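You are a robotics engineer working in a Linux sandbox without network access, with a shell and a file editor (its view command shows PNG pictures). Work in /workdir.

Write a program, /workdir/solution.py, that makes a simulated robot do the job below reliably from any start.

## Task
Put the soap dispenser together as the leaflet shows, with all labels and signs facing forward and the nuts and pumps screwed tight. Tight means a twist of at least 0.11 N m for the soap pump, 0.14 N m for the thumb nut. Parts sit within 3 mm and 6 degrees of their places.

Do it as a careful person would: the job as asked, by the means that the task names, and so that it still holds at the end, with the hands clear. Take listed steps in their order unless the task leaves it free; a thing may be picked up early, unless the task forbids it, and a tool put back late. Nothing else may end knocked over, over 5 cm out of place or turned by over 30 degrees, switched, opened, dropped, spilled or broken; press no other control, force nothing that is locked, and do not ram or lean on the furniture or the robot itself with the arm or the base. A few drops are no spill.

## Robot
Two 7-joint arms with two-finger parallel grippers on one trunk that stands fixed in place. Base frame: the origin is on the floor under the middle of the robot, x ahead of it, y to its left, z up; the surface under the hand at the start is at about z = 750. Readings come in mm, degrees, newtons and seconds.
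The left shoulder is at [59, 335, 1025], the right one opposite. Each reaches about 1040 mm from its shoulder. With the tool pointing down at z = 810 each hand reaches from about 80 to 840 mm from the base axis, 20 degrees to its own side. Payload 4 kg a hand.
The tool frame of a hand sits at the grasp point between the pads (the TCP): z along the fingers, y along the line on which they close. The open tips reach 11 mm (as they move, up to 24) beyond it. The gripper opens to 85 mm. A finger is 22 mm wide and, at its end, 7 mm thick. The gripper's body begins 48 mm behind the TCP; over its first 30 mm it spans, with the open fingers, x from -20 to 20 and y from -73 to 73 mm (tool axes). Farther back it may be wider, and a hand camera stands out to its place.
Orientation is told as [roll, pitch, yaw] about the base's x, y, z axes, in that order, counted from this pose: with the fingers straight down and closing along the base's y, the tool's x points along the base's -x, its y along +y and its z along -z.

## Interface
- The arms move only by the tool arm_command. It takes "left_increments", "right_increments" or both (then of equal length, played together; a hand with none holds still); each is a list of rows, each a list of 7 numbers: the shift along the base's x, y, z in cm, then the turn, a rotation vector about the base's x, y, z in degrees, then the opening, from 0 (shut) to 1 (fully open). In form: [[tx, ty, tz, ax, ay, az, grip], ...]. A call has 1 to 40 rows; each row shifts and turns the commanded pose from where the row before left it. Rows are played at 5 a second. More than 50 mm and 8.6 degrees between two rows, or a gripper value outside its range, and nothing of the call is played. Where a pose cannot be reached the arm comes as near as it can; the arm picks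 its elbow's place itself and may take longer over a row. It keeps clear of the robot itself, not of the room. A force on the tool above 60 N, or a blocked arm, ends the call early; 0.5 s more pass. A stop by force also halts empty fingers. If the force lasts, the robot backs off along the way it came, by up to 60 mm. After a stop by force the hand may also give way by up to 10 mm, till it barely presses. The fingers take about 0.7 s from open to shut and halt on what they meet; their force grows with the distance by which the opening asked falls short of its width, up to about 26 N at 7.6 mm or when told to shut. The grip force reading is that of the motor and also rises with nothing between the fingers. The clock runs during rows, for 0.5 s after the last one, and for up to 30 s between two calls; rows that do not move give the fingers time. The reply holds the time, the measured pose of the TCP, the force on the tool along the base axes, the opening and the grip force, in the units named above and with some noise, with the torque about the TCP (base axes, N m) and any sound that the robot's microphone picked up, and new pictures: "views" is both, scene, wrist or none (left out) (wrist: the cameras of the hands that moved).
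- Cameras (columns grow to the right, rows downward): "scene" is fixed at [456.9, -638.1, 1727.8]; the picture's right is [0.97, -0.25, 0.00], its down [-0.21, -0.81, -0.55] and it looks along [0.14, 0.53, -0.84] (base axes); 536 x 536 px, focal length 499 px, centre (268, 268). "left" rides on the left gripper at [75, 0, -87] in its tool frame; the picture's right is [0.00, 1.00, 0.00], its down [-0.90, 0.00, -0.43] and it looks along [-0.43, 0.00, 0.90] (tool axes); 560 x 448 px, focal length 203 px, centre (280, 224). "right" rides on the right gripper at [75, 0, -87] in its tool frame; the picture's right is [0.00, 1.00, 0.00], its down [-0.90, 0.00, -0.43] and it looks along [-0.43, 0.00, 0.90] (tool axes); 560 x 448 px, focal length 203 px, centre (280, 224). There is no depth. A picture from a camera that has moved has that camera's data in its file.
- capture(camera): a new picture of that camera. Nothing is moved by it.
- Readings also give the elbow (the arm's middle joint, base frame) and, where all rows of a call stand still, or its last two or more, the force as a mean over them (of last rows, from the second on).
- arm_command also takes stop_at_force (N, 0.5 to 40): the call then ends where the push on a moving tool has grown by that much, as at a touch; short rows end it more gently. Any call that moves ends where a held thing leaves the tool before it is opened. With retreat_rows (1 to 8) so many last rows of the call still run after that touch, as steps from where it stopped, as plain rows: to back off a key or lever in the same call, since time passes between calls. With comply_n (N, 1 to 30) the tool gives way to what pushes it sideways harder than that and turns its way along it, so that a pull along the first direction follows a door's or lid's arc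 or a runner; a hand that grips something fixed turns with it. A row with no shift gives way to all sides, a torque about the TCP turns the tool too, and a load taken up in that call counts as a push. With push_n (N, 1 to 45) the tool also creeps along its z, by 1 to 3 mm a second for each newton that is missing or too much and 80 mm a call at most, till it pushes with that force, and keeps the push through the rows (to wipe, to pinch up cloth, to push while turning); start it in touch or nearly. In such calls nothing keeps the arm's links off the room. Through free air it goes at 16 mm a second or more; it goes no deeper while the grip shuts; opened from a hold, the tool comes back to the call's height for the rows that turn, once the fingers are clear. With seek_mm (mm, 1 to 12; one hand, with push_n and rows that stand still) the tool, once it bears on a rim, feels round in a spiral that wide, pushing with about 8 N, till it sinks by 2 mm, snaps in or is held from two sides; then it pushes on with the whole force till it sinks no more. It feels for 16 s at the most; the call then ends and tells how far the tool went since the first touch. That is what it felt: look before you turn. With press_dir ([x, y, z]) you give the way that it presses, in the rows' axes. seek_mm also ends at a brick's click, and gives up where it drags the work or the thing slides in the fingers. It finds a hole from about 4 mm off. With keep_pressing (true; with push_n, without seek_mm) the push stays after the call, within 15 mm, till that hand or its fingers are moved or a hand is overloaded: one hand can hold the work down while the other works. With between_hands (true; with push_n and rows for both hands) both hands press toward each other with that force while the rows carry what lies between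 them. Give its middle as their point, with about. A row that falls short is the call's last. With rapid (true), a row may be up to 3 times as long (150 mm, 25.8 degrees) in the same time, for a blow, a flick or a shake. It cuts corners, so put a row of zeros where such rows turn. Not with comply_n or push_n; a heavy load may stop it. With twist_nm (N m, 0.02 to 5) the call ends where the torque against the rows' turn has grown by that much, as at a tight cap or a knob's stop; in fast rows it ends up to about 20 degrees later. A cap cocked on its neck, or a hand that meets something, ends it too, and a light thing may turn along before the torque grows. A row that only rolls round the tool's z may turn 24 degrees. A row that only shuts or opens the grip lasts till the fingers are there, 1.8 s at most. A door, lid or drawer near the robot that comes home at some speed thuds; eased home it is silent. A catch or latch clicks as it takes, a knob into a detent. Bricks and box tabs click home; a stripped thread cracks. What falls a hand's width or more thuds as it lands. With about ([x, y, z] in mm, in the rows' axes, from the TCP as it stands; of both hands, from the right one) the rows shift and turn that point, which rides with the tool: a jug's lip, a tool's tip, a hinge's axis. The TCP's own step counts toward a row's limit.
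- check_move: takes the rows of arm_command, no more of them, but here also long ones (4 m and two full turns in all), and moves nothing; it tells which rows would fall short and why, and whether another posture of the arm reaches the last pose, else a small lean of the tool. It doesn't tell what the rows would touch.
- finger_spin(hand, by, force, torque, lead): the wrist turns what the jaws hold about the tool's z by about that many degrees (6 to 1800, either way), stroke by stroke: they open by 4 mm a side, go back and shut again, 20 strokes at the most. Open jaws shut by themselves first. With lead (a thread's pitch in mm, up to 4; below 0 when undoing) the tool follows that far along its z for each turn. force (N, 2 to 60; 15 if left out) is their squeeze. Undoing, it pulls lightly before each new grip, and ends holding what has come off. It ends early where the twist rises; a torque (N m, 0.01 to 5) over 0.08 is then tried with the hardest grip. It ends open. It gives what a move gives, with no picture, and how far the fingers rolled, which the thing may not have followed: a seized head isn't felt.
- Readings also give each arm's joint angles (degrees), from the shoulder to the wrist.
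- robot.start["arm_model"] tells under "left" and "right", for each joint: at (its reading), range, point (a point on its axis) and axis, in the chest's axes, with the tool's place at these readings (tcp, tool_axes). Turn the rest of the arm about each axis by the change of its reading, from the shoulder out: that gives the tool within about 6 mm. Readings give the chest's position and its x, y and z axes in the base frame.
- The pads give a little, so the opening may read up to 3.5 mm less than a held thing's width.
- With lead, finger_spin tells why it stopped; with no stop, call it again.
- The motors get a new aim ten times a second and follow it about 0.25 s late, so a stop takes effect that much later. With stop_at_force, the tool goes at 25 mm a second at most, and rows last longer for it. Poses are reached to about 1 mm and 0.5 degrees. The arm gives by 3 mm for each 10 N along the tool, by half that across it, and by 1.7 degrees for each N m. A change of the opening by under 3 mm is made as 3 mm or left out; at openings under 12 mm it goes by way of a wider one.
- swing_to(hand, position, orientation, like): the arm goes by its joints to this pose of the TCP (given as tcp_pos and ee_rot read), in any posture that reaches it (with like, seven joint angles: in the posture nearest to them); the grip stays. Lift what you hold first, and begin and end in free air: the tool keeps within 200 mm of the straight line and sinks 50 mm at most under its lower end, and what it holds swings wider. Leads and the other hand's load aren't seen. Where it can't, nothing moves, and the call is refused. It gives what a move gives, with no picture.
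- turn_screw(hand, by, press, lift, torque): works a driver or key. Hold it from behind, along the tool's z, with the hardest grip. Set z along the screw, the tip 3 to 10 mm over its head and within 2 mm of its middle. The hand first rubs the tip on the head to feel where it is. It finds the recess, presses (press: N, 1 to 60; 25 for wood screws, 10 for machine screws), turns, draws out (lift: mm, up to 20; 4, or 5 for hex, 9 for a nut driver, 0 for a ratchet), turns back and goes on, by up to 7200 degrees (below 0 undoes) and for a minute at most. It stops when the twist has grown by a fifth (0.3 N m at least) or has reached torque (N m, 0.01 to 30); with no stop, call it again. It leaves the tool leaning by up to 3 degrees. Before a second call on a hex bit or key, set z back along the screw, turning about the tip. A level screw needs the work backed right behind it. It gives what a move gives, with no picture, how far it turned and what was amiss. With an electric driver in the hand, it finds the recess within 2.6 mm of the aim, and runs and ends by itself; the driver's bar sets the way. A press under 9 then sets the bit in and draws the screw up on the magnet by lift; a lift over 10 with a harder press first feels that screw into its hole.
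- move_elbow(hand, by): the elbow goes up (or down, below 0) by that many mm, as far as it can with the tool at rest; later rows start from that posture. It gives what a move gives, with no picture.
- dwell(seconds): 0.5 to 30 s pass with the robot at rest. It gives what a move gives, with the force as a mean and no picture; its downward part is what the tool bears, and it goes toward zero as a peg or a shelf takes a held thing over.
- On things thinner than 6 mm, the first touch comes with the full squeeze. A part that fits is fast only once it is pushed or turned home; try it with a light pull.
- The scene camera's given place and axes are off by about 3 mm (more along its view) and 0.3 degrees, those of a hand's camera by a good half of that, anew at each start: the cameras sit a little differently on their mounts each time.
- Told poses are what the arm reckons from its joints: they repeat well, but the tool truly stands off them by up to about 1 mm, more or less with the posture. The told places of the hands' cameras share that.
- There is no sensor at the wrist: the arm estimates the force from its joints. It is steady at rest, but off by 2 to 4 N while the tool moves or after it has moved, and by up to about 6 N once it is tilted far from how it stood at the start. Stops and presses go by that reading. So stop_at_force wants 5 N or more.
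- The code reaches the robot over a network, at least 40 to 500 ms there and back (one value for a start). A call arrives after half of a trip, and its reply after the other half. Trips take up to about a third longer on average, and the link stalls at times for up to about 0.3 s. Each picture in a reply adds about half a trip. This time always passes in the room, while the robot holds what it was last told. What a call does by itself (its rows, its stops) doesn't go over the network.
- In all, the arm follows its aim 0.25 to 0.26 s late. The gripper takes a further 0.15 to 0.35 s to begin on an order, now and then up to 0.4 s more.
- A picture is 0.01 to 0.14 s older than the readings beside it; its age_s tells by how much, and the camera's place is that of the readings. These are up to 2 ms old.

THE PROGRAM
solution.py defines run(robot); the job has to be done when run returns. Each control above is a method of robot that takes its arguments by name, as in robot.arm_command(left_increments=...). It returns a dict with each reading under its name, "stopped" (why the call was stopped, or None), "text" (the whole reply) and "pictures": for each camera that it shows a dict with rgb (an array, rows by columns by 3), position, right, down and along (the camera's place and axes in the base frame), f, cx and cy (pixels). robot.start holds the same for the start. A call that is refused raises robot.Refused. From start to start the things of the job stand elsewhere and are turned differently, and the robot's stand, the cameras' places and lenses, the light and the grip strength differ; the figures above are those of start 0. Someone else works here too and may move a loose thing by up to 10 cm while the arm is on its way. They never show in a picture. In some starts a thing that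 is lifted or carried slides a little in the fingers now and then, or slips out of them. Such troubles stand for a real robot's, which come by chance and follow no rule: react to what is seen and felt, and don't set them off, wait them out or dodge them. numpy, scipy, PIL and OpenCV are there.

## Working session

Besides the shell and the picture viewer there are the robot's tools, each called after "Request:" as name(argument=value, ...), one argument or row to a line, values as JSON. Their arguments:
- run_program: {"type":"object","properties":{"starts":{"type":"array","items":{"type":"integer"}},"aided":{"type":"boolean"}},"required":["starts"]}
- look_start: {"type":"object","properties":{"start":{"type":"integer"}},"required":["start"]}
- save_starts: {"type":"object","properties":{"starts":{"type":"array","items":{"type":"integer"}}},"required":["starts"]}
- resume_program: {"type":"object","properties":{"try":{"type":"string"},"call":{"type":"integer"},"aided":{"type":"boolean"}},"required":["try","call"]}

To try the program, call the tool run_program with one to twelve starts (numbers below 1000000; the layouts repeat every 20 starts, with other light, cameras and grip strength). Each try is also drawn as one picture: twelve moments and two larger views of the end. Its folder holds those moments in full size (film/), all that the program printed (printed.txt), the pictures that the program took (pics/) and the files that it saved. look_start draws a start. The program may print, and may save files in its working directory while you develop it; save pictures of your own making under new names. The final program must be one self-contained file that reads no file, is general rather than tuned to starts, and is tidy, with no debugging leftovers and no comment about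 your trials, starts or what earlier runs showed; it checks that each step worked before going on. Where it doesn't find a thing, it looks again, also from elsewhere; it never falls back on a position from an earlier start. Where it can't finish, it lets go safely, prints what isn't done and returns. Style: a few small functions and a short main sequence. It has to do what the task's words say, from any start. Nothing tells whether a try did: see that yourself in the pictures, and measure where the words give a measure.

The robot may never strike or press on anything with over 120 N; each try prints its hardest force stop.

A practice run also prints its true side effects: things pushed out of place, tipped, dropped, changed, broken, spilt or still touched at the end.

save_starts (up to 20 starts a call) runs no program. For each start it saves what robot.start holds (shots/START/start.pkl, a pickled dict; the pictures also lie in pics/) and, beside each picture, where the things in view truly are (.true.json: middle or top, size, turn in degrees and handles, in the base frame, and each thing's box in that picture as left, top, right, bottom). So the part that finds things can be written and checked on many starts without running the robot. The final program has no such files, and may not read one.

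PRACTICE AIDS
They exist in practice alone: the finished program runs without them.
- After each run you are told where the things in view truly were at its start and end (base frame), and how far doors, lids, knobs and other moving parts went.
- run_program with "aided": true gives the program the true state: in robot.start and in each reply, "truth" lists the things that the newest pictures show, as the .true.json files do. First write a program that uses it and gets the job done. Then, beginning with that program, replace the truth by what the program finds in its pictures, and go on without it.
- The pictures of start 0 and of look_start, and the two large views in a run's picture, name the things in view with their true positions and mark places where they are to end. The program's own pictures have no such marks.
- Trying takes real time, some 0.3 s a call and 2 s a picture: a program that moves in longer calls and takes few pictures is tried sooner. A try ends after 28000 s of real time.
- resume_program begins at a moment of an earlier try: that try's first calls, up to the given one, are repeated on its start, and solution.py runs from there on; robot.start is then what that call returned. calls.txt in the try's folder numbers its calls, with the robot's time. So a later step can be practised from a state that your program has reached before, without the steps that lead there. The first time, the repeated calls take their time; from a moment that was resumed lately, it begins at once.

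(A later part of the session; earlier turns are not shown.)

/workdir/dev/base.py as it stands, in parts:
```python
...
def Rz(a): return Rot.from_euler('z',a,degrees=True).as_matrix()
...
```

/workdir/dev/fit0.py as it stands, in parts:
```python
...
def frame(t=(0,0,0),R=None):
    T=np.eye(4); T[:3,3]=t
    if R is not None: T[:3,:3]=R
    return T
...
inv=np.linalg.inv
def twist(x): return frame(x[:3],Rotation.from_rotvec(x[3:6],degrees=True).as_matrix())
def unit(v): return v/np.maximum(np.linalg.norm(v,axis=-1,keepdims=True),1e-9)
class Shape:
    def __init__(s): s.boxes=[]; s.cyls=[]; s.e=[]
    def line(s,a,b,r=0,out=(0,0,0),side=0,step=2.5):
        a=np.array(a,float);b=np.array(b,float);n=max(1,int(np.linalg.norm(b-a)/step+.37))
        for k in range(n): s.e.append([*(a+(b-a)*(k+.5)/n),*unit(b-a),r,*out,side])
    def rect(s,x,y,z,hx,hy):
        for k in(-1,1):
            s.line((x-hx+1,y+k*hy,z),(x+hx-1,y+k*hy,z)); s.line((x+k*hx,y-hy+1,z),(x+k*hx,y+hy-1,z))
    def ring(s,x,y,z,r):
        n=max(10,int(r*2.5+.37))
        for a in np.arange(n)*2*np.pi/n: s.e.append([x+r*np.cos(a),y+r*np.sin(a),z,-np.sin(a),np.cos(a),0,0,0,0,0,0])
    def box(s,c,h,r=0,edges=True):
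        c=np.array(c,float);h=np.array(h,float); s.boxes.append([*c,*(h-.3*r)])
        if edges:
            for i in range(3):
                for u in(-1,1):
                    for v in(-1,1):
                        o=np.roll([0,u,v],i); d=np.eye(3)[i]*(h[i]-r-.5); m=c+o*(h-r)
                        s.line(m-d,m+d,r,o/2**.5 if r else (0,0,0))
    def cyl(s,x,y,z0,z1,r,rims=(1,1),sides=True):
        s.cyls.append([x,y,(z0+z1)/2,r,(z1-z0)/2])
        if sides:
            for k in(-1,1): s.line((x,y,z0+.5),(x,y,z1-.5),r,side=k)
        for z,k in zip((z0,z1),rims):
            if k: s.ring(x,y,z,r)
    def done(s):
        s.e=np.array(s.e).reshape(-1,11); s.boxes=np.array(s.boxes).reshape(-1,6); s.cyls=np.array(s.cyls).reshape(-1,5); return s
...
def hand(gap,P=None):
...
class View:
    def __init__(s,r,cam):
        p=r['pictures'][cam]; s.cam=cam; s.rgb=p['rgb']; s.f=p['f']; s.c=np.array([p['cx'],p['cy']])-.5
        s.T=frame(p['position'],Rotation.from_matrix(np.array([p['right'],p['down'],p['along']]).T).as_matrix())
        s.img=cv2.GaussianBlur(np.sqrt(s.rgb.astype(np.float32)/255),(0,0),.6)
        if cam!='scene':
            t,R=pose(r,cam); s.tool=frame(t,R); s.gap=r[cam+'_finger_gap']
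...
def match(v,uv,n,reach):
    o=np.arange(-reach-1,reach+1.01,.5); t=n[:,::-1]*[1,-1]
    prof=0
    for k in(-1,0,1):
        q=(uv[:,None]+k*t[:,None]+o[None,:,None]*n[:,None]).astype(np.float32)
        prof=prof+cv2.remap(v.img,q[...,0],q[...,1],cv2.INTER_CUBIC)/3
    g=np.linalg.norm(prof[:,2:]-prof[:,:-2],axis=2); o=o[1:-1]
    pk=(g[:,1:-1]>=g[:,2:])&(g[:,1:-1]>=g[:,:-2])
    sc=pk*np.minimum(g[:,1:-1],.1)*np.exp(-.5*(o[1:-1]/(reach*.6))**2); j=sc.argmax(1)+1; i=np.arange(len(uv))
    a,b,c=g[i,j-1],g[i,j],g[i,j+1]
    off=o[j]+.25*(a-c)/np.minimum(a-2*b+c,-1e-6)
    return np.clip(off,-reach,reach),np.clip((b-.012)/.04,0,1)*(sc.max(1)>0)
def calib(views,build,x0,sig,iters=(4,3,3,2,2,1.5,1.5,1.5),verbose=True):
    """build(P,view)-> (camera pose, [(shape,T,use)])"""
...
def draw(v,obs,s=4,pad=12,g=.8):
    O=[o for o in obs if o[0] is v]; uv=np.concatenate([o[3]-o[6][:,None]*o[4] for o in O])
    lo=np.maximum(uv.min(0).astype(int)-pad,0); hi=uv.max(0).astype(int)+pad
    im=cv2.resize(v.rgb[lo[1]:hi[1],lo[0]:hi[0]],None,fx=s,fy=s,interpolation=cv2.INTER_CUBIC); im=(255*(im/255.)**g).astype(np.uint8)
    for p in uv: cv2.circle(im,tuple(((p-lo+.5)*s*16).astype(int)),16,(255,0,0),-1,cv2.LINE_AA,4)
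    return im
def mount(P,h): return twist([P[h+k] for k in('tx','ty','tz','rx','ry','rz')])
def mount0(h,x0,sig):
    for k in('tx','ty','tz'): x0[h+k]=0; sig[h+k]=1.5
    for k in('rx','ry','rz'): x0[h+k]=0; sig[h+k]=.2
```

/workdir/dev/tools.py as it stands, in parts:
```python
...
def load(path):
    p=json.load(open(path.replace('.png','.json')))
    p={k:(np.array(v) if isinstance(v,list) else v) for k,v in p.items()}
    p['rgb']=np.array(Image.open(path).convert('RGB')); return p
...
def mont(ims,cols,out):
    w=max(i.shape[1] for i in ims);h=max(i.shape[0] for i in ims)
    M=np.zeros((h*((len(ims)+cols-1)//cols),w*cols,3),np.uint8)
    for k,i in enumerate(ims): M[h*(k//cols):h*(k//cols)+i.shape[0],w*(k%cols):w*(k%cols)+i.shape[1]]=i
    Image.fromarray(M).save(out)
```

View /workdir/tmp/a.png

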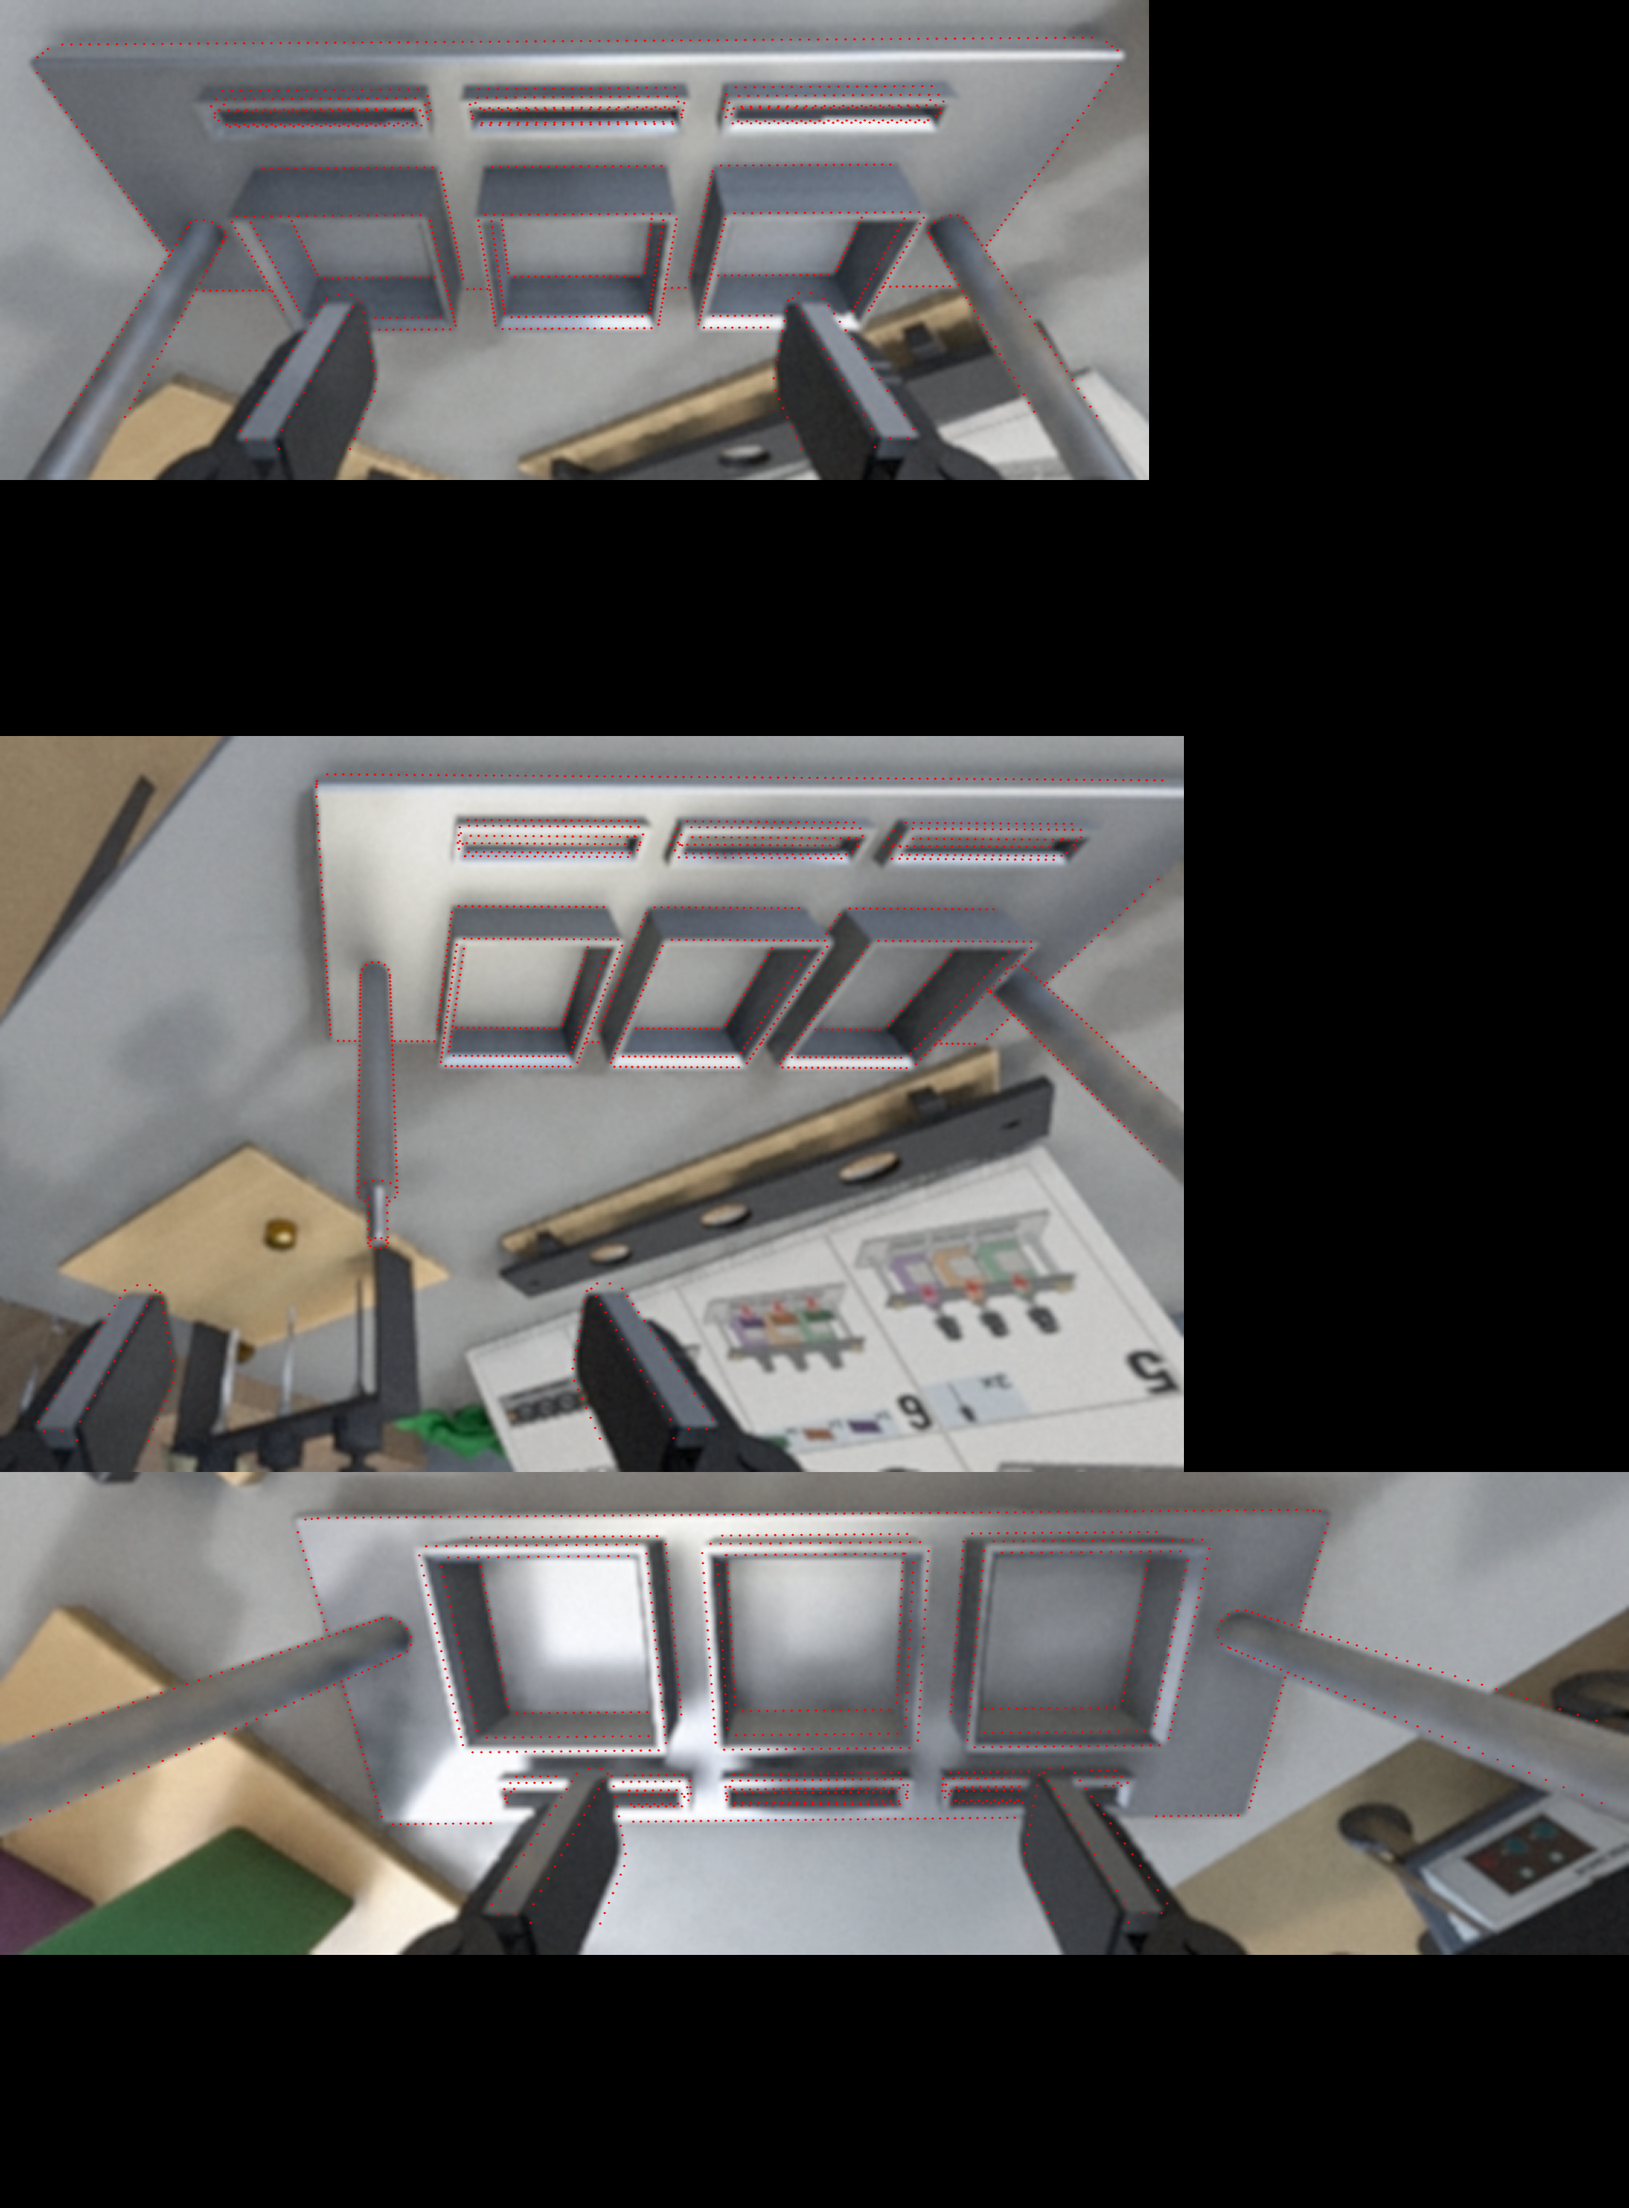

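```bash
cd /workdir; cat > tmp/c2.py <<'E'
import sys; sys.path.insert(0,'dev')
from fit0 import *
L=pickle.load(open('runs/005_start0/log.pkl','rb'))
V=lambda i: View(L[i][1],list(L[i][1]['pictures'])[0])
np.set_printoptions(precision=2,suppress=True,linewidth=150)
ims=[]
for i in range(4,38):
    if not L[i][1]['pictures']: continue
    v=V(i); M=inv(v.tool)@v.T
    # inner silhouettes of the pads on one image row
    g=v.img.mean(2); row=g[272:276].mean(0); d=np.gradient(row)
    def pk(a,b,sg):
        j=a+np.argmax(sg*d[a:b]); y=sg*d[j-1:j+2]; return j+.5*(y[0]-y[2])/(y[0]-2*y[1]+y[2])
    print(i,v.cam,M[:3,3],Rotation.from_matrix(M[:3,:3]).as_euler('xyz',degrees=True),v.gap,'%.2f %.2f'%(pk(205,218,1),pk(345,358,-1)),L[i][1]['pictures'][v.cam]['age_s'])
    if i in(4,6,8,14): ims.append(cv2.resize(v.rgb[245:335,160:400],None,fx=3,fy=3,interpolation=cv2.INTER_CUBIC))
mont(ims,2,'tmp/a.png')
E
python3 tmp/c2.py
```

```text
4 right [ 74.94   0.55 -86.83] [-25.55   0.    89.91] 85.2 212.21 350.82 0.094
5 right [ 74.97   0.53 -86.94] [-25.55   0.06  89.87] 85.2 212.28 350.62 0.105
6 right [ 75.35   0.41 -87.1 ] [-25.57   0.04  89.92] 85.2 212.09 350.75 0.093
7 right [ 75.16   0.75 -86.93] [-25.54   0.04  89.93] 85.2 212.19 350.72 0.114
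8 right [ 75.51   0.63 -86.97] [-25.52   0.03  89.98] 85.2 212.31 350.97 0.092
9 right [ 74.87   0.56 -86.75] [-25.56   0.1   89.95] 85.2 212.04 350.81 0.113
10 right [ 75.5    0.43 -86.73] [-25.52   0.11  89.87] 85.2 212.11 350.73 0.098
11 right [ 75.55   0.29 -87.03] [-25.41   0.09  89.93] 85.2 212.06 350.56 0.117
12 right [ 75.32  -0.6  -87.05] [-25.39  -0.02  89.96] 85.2 211.82 350.18 0.102
13 right [ 75.08  -0.67 -87.  ] [-25.39  -0.02  89.91] 85.2 211.75 350.57 0.121
14 right [ 75.03  -0.57 -87.02] [-25.49  -0.09  89.94] 85.2 211.87 350.62 0.11
15 right [ 75.4   -0.15 -86.77] [-25.42   0.02  89.94] 85.2 212.19 350.41 0.119
16 right [ 75.21   0.66 -87.03] [-25.51   0.04  89.91] 85.2 211.94 350.60 0.101
17 right [ 74.7    0.38 -87.16] [-25.56   0.03  89.89] 85.2 212.10 350.86 0.117
18 right [ 74.7    0.27 -86.84] [-25.52   0.06  89.88] 85.2 212.16 350.93 0.105
19 right [ 75.36   0.3  -86.67] [-25.55   0.1   89.92] 85.2 212.30 350.86 0.093
20 right [ 74.99   0.23 -86.6 ] [-25.6    0.08  89.93] 85.2 212.22 349.91 0.101
21 right [ 75.26   0.66 -87.06] [-25.5    0.05  89.9 ] 85.2 212.28 350.91 0.108
22 right [ 75.39   0.12 -86.69] [-25.49   0.09  89.87] 85.2 212.02 350.66 0.095
23 right [ 75.46   0.4  -86.6 ] [-25.48   0.03  89.91] 85.2 212.47 350.89 0.115
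24 right [ 74.61   0.36 -86.88] [-25.54   0.02  89.88] 85.2 212.38 350.88 0.09
25 right [ 74.53   0.39 -86.62] [-25.56   0.01  89.92] 85.2 212.09 350.95 0.112
26 right [ 74.68   0.59 -86.86] [-25.59   0.02  89.9 ] 85.2 212.02 350.82 0.11
27 right [ 74.74   0.2  -86.98] [-25.58   0.02  89.97] 85.2 211.98 350.65 0.122
29 left [ 74.32  -0.09 -87.91] [-25.51   0.02  89.93] 85.2 211.07 353.60 0.105
30 left [ 74.68  -0.09 -88.15] [-25.51   0.04  89.89] 85.2 211.01 353.69 0.119
31 left [ 74.37   0.28 -87.63] [-25.53  -0.    89.95] 85.2 211.09 345.37 0.115
32 left [ 74.69   0.3  -87.82] [-25.58   0.03  89.88] 85.2 211.11 353.80 0.109
33 left [ 74.63   0.48 -87.82] [-25.54   0.03  89.93] 85.2 211.04 353.78 0.109
34 left [ 74.66   0.37 -88.02] [-25.49   0.08  89.93] 85.2 211.11 353.75 0.112
35 left [ 74.44  -0.04 -87.69] [-25.55   0.05  89.88] 85.2 211.09 353.80 0.097
36 left [ 74.44   0.24 -87.65] [-25.55   0.03  89.89] 85.2 211.00 353.80 0.106
37 left [ 74.97   0.48 -87.74] [-25.5    0.12  89.94] 85.2 210.98 353.72 0.092
```

View /workdir/tmp/a.png

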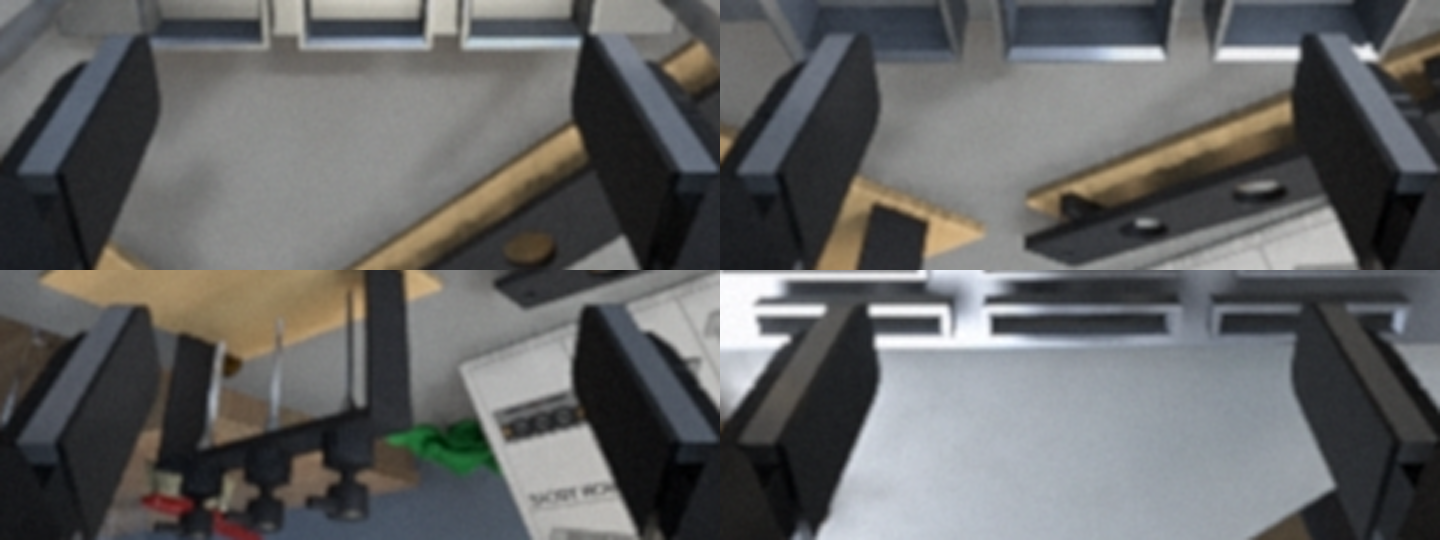

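```bash
cd /workdir; cat > tmp/c1.py <<'E'
import sys; sys.path.insert(0,'dev')
from fit0 import *
import functools
np.set_printoptions(precision=2,suppress=True,linewidth=150)
L=pickle.load(open('runs/005_start0/log.pkl','rb'))
V=lambda i: View(L[i][1],list(L[i][1]['pictures'])[0])
@functools.lru_cache(8)
def stand(items):
    P=dict(items); s=Shape()
    s.box((0,0,P['b']/2),(P['hx'],P['hy'],P['b']/2),1.5)
    for k in(-1,0,1):
        x=k*P['pitch']
        for y,ox,oy,h,ix,iy in((P['py'],P['po'],P['po'],P['ph'],P['pi'],P['pi']),(P['sy'],P['sox'],P['soy'],P['sh'],P['six'],P['siy'])):
            s.rect(x,y,P['b'],ox,oy); s.rect(x,y,h,ox,oy); s.rect(x,y,P['b'],ix,iy)
            s.rect(x,y,h-(P['pc'] if y>0 else P['sc']),ix,iy)
            c=(P['pc'] if y>0 else P['sc'])
            for u in(-1,1):
                s.box((x+u*(ox+ix)/2,y,h/2-c/2),((ox-ix)/2,oy,h/2-c/2),edges=False); s.box((x,y+u*(oy+iy)/2,h/2-c/2),(ox,(oy-iy)/2,h/2-c/2),edges=False)
                s.box((x+u*(ox-.6),y,h/2),(.6,oy,h/2),edges=False); s.box((x,y+u*(oy-.6),h/2),(ox,.6,h/2),edges=False)
    for k in(-1,1):
        s.cyl(k*P['qx'],P['qy'],P['b'],P['qh'],P['qr']); s.cyl(k*P['qx'],P['qy'],P['qh'],P['th'],P['tr'],(0,1))
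    return s.done()
D=dict(b=10,hx=145,hy=50,pitch=70,py=16,po=28,ph=31,pi=24.9,sy=-34.5,sox=30,soy=6.3,sh=18,six=27,siy=3,pc=3,sc=2.5,qx=125,qy=16,qh=117,qr=6,th=135,tr=3)
P0=pickle.load(open('tmp/P0.pkl','rb'))
NOM=frame([75,0,-87],Rotation.from_euler('xyz',[-25.55,0,90],degrees=True).as_matrix())
vs=[V(i) for i in [4,5,6,7,8,9,10,11,12,13,14,15]]
if __name__=='__main__':
  for mode in 'ABC':
    x0=dict(x=540.7,y=-49.3,z=750,a=-131,**D); sig=dict(z=.01)
    mount0('right',x0,sig)
    for k in x0:
        if k.startswith('right'): x0[k]=P0[k]
    def build(P,v):
        C=v.T if mode=='A' else v.tool@NOM
        if mode=='C': C=frame(v.tool[:3,3]+v.T[:3,:3]@NOM[:3,:3].T@NOM[:3,3],v.T[:3,:3])
        return C@mount(P,v.cam),[(stand(tuple((k,P[k]) for k in D)),frame([P['x'],P['y'],P['z']],Rz(P['a'])),True),(hand(v.gap),v.tool,False)]
    P,obs=calib(vs,build,x0,sig,iters=(2.5,2,2,1.5,1.5,1.5))
    out=[]
    for v in vs:
        x1={};s1={}; mount0('d',x1,s1)
        def b2(Q,v):
            C,b=build(P,v); return C,[(b[0][0],b[0][1]@frame([Q['dtx'],Q['dty'],Q['dtz']]),True),b[1]]
        Q,_=calib([v],b2,{k:0 for k in('dtx','dty','dtz')},{},iters=(2,1.5,1.5),verbose=False); out.append(list(Q.values()))
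    print(mode,np.array(out).T,np.std(out,0))
    if mode=='A': mont([draw(vs[i],obs,3)[:300] for i in(2,1,10)],1,'tmp/a.png')
E
time python3 tmp/c1.py
```

```text
x=540.84(0.06) y=-49.31(0.05) z=750.00(0.01) a=-130.95(0.04) b=10.29(0.17) hx=144.28(0.13) hy=48.98(0.07) pitch=69.93(0.07) py=15.92(0.08) po=27.99(0.05) ph=30.68(0.18) pi=24.92(0.05) sy=-35.49(0.08) sox=30.11(0.16) soy=5.88(0.08) sh=17.20(0.24) six=27.48(0.19) siy=3.44(0.06) pc=2.64(0.18) sc=-1.35(0.26) qx=125.12(0.09) qy=15.57(0.09) qh=115.77(0.40) qr=5.74(0.05) th=133.80(0.46) tr=2.78(0.12) righttx=-1.03(0.12) rightty=-1.68(0.12) righttz=-1.37(0.16) rightrx=0.23(0.03) rightry=-0.09(0.03) rightrz=0.18(0.03) | med res 0.43 17812
A [[-0.18 -0.01  0.07 -0.16  0.14 -0.04  0.1  -0.19 -0.34  0.17  0.08 -0.37]
 [ 0.28 -0.55 -0.17 -0.26 -0.02  0.12  0.1   0.32 -0.23 -0.14 -0.09 -0.16]
 [ 0.22  0.1   0.22  0.49  0.04 -0.01 -0.82  0.17 -0.57 -1.02 -0.06 -0.76]] [0.18 0.23 0.47]
x=540.15(0.06) y=-49.76(0.05) z=750.00(0.01) a=-130.98(0.04) b=9.75(0.18) hx=144.50(0.13) hy=49.13(0.08) pitch=69.92(0.07) py=16.09(0.08) po=27.91(0.05) ph=30.69(0.18) pi=25.02(0.05) sy=-34.59(0.08) sox=29.51(0.17) soy=5.30(0.06) sh=15.45(0.18) six=28.62(0.23) siy=3.52(0.07) pc=3.07(0.18) sc=2.68(0.26) qx=125.17(0.09) qy=15.52(0.09) qh=115.47(0.42) qr=5.68(0.05) th=133.34(0.42) tr=2.69(0.12) righttx=-1.24(0.13) rightty=-1.87(0.12) righttz=-1.28(0.17) rightrx=0.30(0.03) rightry=-0.02(0.03) rightrz=0.13(0.03) | med res 0.434 18207
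B [[-0.35  0.04 -0.12  0.04  0.19 -0.07  0.29 -0.22 -0.14  0.07  0.09 -0.37]
 [ 0.31 -0.16  0.06 -0.49 -0.25  0.13 -0.04 -0.04 -0.1  -0.26  0.1  -0.05]
 [ 0.22  0.38  0.05  0.45  0.45 -0.57 -0.9   0.28 -0.44 -0.57  0.08 -0.48]] [0.2  0.2  0.46]
x=540.34(0.06) y=-49.74(0.05) z=750.00(0.01) a=-130.96(0.04) b=10.18(0.17) hx=144.49(0.13) hy=49.08(0.08) pitch=69.99(0.07) py=16.06(0.08) po=27.92(0.05) ph=30.94(0.19) pi=25.03(0.05) sy=-35.39(0.08) sox=29.75(0.19) soy=5.08(0.09) sh=16.09(0.25) six=27.52(0.18) siy=3.21(0.06) pc=2.95(0.18) sc=-2.20(0.28) qx=125.20(0.09) qy=15.55(0.09) qh=115.94(0.41) qr=5.69(0.05) th=133.60(0.44) tr=2.70(0.12) righttx=-1.05(0.13) rightty=-1.91(0.12) righttz=-1.64(0.17) rightrx=0.21(0.03) rightry=-0.07(0.03) rightrz=0.19(0.03) | med res 0.434 17651
C [[-0.23  0.11 -0.05  0.04  0.16 -0.08  0.24 -0.19 -0.29  0.13  0.09 -0.52]
 [ 0.11 -0.85 -0.06 -0.33 -0.14  0.02  0.04  0.16 -0.15 -0.24  0.01 -0.18]
 [ 0.32  0.12  0.08  0.49  0.35 -0.28 -0.77  0.03 -0.38 -0.75 -0.06 -0.37]] [0.21 0.26 0.4 ]
real	0m40.027s
user	0m41.218s
sys	0m0.162s
```

View /workdir/tmp/a.png

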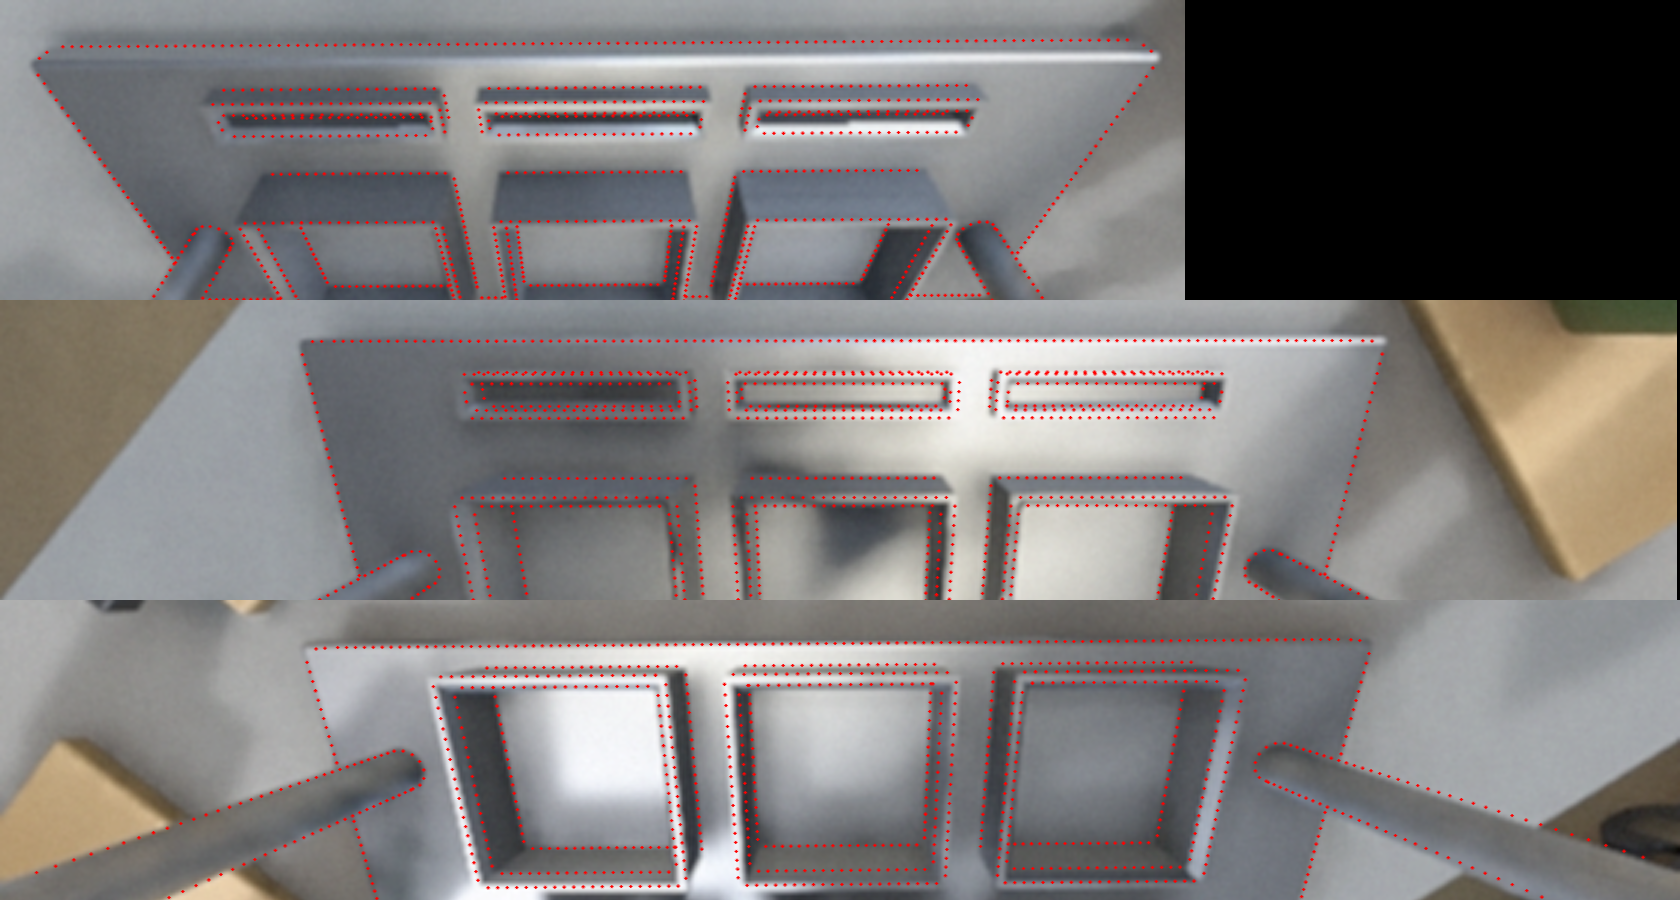

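```bash
cd /workdir; cat > tmp/c3.py <<'E'
import sys; sys.path.insert(0,'dev'); sys.path.insert(0,'tmp')
from c1 import *
MR=twist([-1.24,-1.87,-1.28,.3,-.02,.13])
def F(P,n,z): return frame([P[n+'x'],P[n+'y'],z],Rz(P[n+'a']))
def pump(P):
    s=Shape(); s.cyl(0,0,0,P['ch'],P['cr']); s.cyl(0,0,P['ch'],P['h0'],P['sr'],(0,0)); s.cyl(0,0,P['h0'],P['h1'],P['hr'])
    s.cyl(0,0,P['t0'],-20,P['tr'],(1,0)); s.box((0,-P['sl']/2-5,P['sz']),(P['sw'],P['sl']/2-5,P['sh'])); return s.done()
def rack(P):
    s=Shape(); s.box((0,0,4),(110,100,4)); s.box((0,P['ry'],118-P['rt']/2),(P['rx'],P['rw'],P['rt']/2))
    for k in(-1,1): s.box((k*(P['rx']-P['lt']/2),P['ry'],60),(P['lt']/2,P['rw'],52))
    return s.done()
x0=dict(Rx=608,Ry=-389,Ra=-90,ry=32,rt=6,rx=110,rw=22,lt=6,ch=20,cr=16,h0=29,h1=46,hr=12,sr=4,t0=-98,tr=2,sl=32,sz=39,sw=4,sh=4,ax=640,ay=-319,aa=-90,bx=640,by=-389,ba=-90,cx=639.5,cy=-459,ca=-90)
def build(P,v):
    p=pump(P)
    return v.tool@NOM@MR,[(rack(P),F(P,'R',750),True)]+[(p,F(P,n,868),True) for n in'abc']+[(hand(v.gap),v.tool,False)]
vs=[V(i) for i in range(16,25)]
P,obs=calib(vs,build,x0,{k:3 for k in x0},iters=(5,4,3,2,2,2,1.5))
ims=[draw(vs[3],obs,3,g=.5)[::-1,::-1][:420],draw(vs[5],obs,3,g=.5)[::-1,::-1][:420]]
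def plate(P):
    s=Shape(); s.box((0,0,4),(P['hx'],P['hy'],4))
    for z in (0,8)[1:]:
        for x in(-1,0,1): s.ring(x*P['p'],0,z,P['r1'])
        for x in(-1,1): s.ring(x*P['q'],0,z,P['r2'])
    return s.done()
x0=dict(px=720,py=-95,pa=-90,hx=140,hy=22,p=70,q=125,r1=13.5,r2=3.8)
vs=[V(i) for i in (25,26,27,11,12)]
P,obs=calib(vs,lambda P,v:(v.tool@NOM@MR,[(plate(P),F(P,'p',770),True),(hand(v.gap),v.tool,False)]),x0,{})
ims.append(draw(vs[1],obs,3,g=.6))
def bottle(P):
    s=Shape(); s.box((0,0,P['bh']/2),(P['w'],P['w'],P['bh']/2),P['rr']); s.cyl(0,0,P['bh'],P['nh'],P['nr']); s.ring(0,0,P['nh'],P['ni'])
    for k in(-1,1): s.line((k*P['lw'],-24.2,P['l0']+1),(k*P['lw'],-24.2,P['l1']-1))
    for z in(P['l0'],P['l1']): s.line((-P['lw']+1,-24.2,z),(P['lw']-1,-24.2,z))
    return s.done()
def board(P):
    s=Shape(); s.box((0,0,4),(115,100,4))
    for k in(-1,0,1):
        s.box((k*72,-75,8+P['oh']/2),(P['ox'],P['oy'],P['oh']/2)); s.box((k*72,-75,22),(26,2,14))
    return s.done()
x0=dict(ax=605,ay=151,aa=-177,bx=645,by=298,ba=-95,cx=665,cy=220,ca=-87,Bx=605,By=220,Ba=-90,bh=106,w=24,rr=3,nh=135,nr=11,ni=8.5,lw=20,l0=35,l1=92,oh=8,ox=30,oy=5); sig={'bh':5,'l0':5,'l1':5}
mount0('left',x0,sig)
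for k in x0:
    if k.startswith('left'): x0[k]=P0[k]
def build(P,v):
    p=bottle(P)
    return v.tool@NOM@mount(P,'left'),[(board(P),F(P,'B',750),True)]+[(p,F(P,n,758),True) for n in'abc']+[(hand(v.gap),v.tool,False),(stand(tuple(D.items())),frame([540.15,-49.76,750],Rz(-131)),True)]
vs=[V(i) for i in range(29,38)]
P,obs=calib(vs,build,x0,sig,iters=(6,5,4,3,2,2,2,1.5))
ims.append(draw(vs[2],[o for o in obs if o[1]<4],3)[::-1,::-1][:420])
mont([i[:,:900] for i in ims],2,'tmp/a.png')
E
time python3 tmp/c3.py
```

```text
Rx=608.93(0.09) Ry=-388.66(0.08) Ra=-90.51(0.05) ry=35.87(0.13) rt=4.50(0.20) rx=108.66(0.19) rw=21.98(0.09) lt=9.58(0.23) ch=17.09(0.21) cr=15.52(0.10) h0=28.48(0.26) h1=43.39(0.18) hr=12.28(0.07) sr=4.36(0.44) t0=-98.14(1.02) tr=0.04(0.10) sl=37.24(0.43) sz=38.69(0.18) sw=3.32(0.08) sh=2.96(0.16) ax=646.75(0.18) ay=-320.13(0.12) aa=-91.89(0.46) bx=646.26(0.16) by=-389.36(0.09) ba=-90.86(0.34) cx=646.10(0.16) cy=-458.66(0.11) ca=-89.40(0.51) | med res 0.511 9070
px=719.03(0.07) py=-94.29(0.13) pa=-90.11(0.05) hx=137.93(0.20) hy=21.34(0.08) p=69.31(0.24) q=123.75(0.40) r1=13.34(0.14) r2=2.77(0.27) | med res 0.494 2465
ax=605.19(0.10) ay=151.19(0.07) aa=-176.83(0.23) bx=645.01(0.11) by=298.05(0.10) ba=-94.70(0.27) cx=664.97(0.12) cy=220.17(0.11) ca=-86.92(0.30) Bx=605.39(0.06) By=220.53(0.09) Ba=-89.95(0.03) bh=105.68(0.21) w=23.93(0.09) rr=4.73(0.40) nh=135.34(0.17) nr=11.97(0.07) ni=9.45(0.14) lw=20.19(0.09) l0=41.01(0.28) l1=91.73(0.25) oh=9.98(0.22) ox=29.46(0.13) oy=5.62(0.05) lefttx=-2.56(0.11) leftty=0.66(0.11) lefttz=1.52(0.08) leftrx=0.08(0.02) leftry=0.18(0.02) leftrz=0.11(0.01) | med res 0.338 20726
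real	1m42.131s
user	1m42.480s
sys	0m0.190s
```

View /workdir/tmp/a.png

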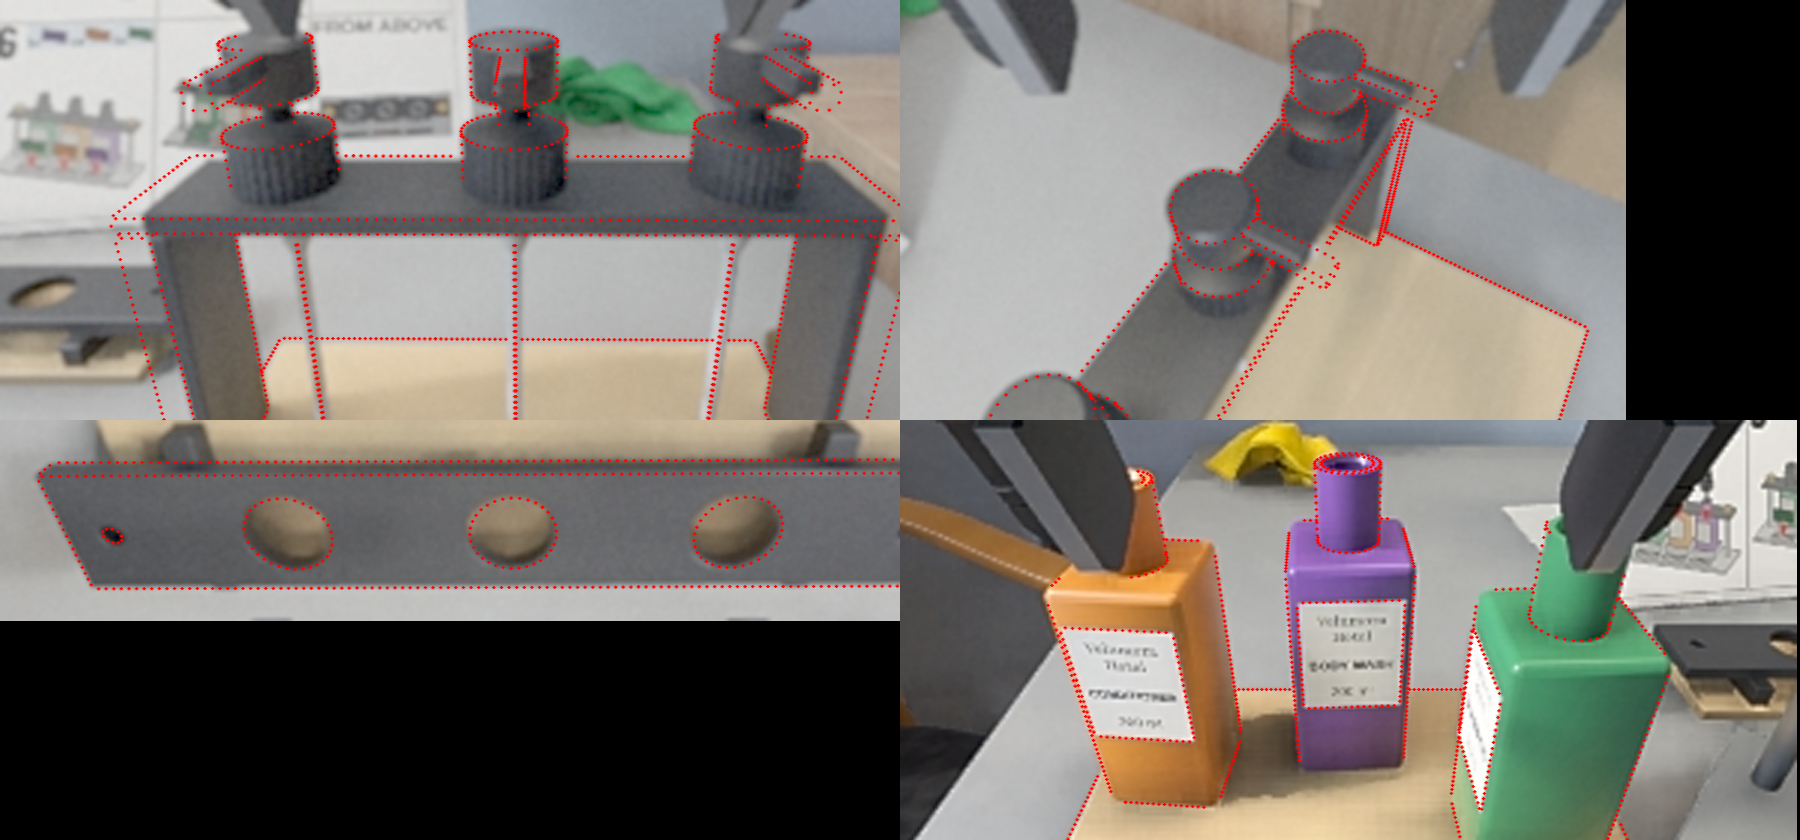

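```bash
cd /workdir; python3 - <<'E'
s=open('dev/fit0.py').read()
s=s.replace("s.img=cv2.GaussianBlur(np.sqrt(s.rgb.astype(np.float32)/255),(0,0),.6)","s.img=cv2.GaussianBlur((s.rgb.astype(np.float32)/255)**GAM[0],(0,0),.5)")
s=s.replace("class Shape:","GAM=[1.]\nclass Shape:")
s=s.replace("g=np.linalg.norm(prof[:,2:]-prof[:,:-2],axis=2); o=o[1:-1]","g=np.linalg.norm(prof[:,2:]-prof[:,:-2],axis=2); o=o[1:-1]; m=np.maximum(prof.mean((1,2)),.003)[:,None]; g=g*.5/GAM[0]*m**(.5/GAM[0]-1)")
open('dev/fit0.py','w').write(s)
E
cat > tmp/c4.py <<'E'
import sys; sys.path.insert(0,'dev'); sys.path.insert(0,'tmp')
from c1 import *
MR=twist([-1.24,-1.87,-1.28,.3,-.02,.13])
def F(P,n,z): return frame([P[n+'x'],P[n+'y'],z],Rz(P[n+'a']))
def pump(P):
    s=Shape(); s.cyl(0,0,0,P['ch'],P['cr']); s.cyl(0,0,P['ch'],P['h0'],P['sr'],(0,0)); s.cyl(0,0,P['h0'],P['h1'],P['hr'])
    s.cyl(0,0,P['t0'],-20,P['tr'],(1,0)); s.box((0,-P['sl']/2-5,P['sz']),(P['sw'],P['sl']/2-5,P['sh'])); return s.done()
def rack(P):
    s=Shape(); s.box((0,0,4),(110,100,4)); s.box((0,P['ry'],P['rh']-P['rt']/2),(P['rx'],P['rw'],P['rt']/2))
    for k in(-1,1): s.box((k*(P['rx']-P['lt']/2),P['ry'],60),(P['lt']/2,P['rw'],52))
    return s.done()
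def plate(P):
    s=Shape(); s.box((0,0,4),(P['hx'],P['hy'],4))
    for x in(-1,0,1): s.ring(x*P['p'],0,8,P['r1'])
    for x in(-1,1): s.ring(x*P['q'],0,8,P['r2'])
    return s.done()
for g in (1,2.2):
    GAM[0]=g
    x0=dict(px=720,py=-95,pa=-90,pz=770,hx=140,hy=22,p=70,q=125,r1=13.5,r2=3.8)
    vs=[V(i) for i in (25,26,27,11,12)]
    P,obs=calib(vs,lambda P,v:(v.tool@NOM@MR,[(plate(P),F(P,'p',P['pz']),True),(hand(v.gap),v.tool,False)]),x0,{},iters=(3,2,1.5,1.5))
    x0=dict(Rx=608,Ry=-389,Ra=-90.3,ry=40,rh=118,rt=6,rx=105,rw=22,lt=6,ch=18,cr=16,h0=29,h1=46,hr=12,sr=4,t0=-98,tr=2,sl=32,sz=40,sw=4,sh=3.5,ax=648,ay=-319,aa=-90,bx=648,by=-389,ba=-90,cx=647.5,cy=-459,ca=-90)
    def build(P,v):
        p=pump(P)
        return v.tool@NOM@MR,[(rack(P),F(P,'R',750),True)]+[(p,F(P,n,868),True) for n in'abc']+[(hand(v.gap),v.tool,False)]
    vs=[V(i) for i in range(16,25)]
    P,obs=calib(vs,build,x0,{k:2 for k in x0},iters=(2.5,2,2,1.5))
    if g==1: mont([draw(vs[3],obs,3,g=.5)[::-1,::-1][:400,:900],draw(vs[5],obs,3,g=.5)[::-1,::-1][:400,:700]],2,'tmp/a.png')
E
time python3 tmp/c4.py
```

```text
px=721.08(0.13) py=-94.88(0.11) pa=-89.97(0.04) pz=766.49(0.24) hx=140.31(0.20) hy=21.62(0.06) p=70.35(0.20) q=125.66(0.36) r1=13.61(0.10) r2=3.20(0.24) | med res 0.217 2510
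Rx=609.05(0.09) Ry=-388.96(0.07) Ra=-90.37(0.04) ry=38.75(0.11) rh=116.49(0.14) rt=6.51(0.20) rx=103.73(0.10) rw=19.61(0.06) lt=4.72(0.14) ch=16.54(0.18) cr=15.98(0.07) h0=27.30(0.26) h1=44.15(0.19) hr=11.84(0.08) sr=4.53(0.42) t0=-96.82(0.81) tr=2.57(0.10) sl=31.33(0.19) sz=39.00(0.19) sw=3.33(0.08) sh=2.90(0.17) ax=648.13(0.12) ay=-319.77(0.10) aa=-90.92(0.42) bx=647.78(0.12) by=-389.12(0.08) ba=-90.14(0.35) cx=647.26(0.14) cy=-458.86(0.10) ca=-90.24(0.47) | med res 0.422 9350
px=721.00(0.13) py=-94.85(0.11) pa=-89.96(0.04) pz=766.85(0.23) hx=140.40(0.19) hy=21.86(0.06) p=70.38(0.20) q=125.49(0.33) r1=13.64(0.11) r2=3.59(0.22) | med res 0.182 2510
Rx=609.23(0.09) Ry=-388.97(0.07) Ra=-90.37(0.04) ry=38.56(0.11) rh=116.84(0.14) rt=7.16(0.20) rx=103.87(0.10) rw=19.87(0.06) lt=5.16(0.14) ch=16.72(0.18) cr=16.05(0.08) h0=26.98(0.24) h1=44.55(0.19) hr=11.84(0.08) sr=5.01(0.49) t0=-97.09(0.82) tr=2.52(0.10) sl=31.95(0.21) sz=39.40(0.19) sw=3.16(0.09) sh=3.02(0.17) ax=648.54(0.15) ay=-319.71(0.11) aa=-90.65(0.45) bx=648.06(0.14) by=-389.19(0.10) ba=-90.95(0.37) cx=647.78(0.14) cy=-458.97(0.11) ca=-90.71(0.48) | med res 0.428 8835
real	0m46.230s
user	0m47.016s
sys	0m0.113s
```

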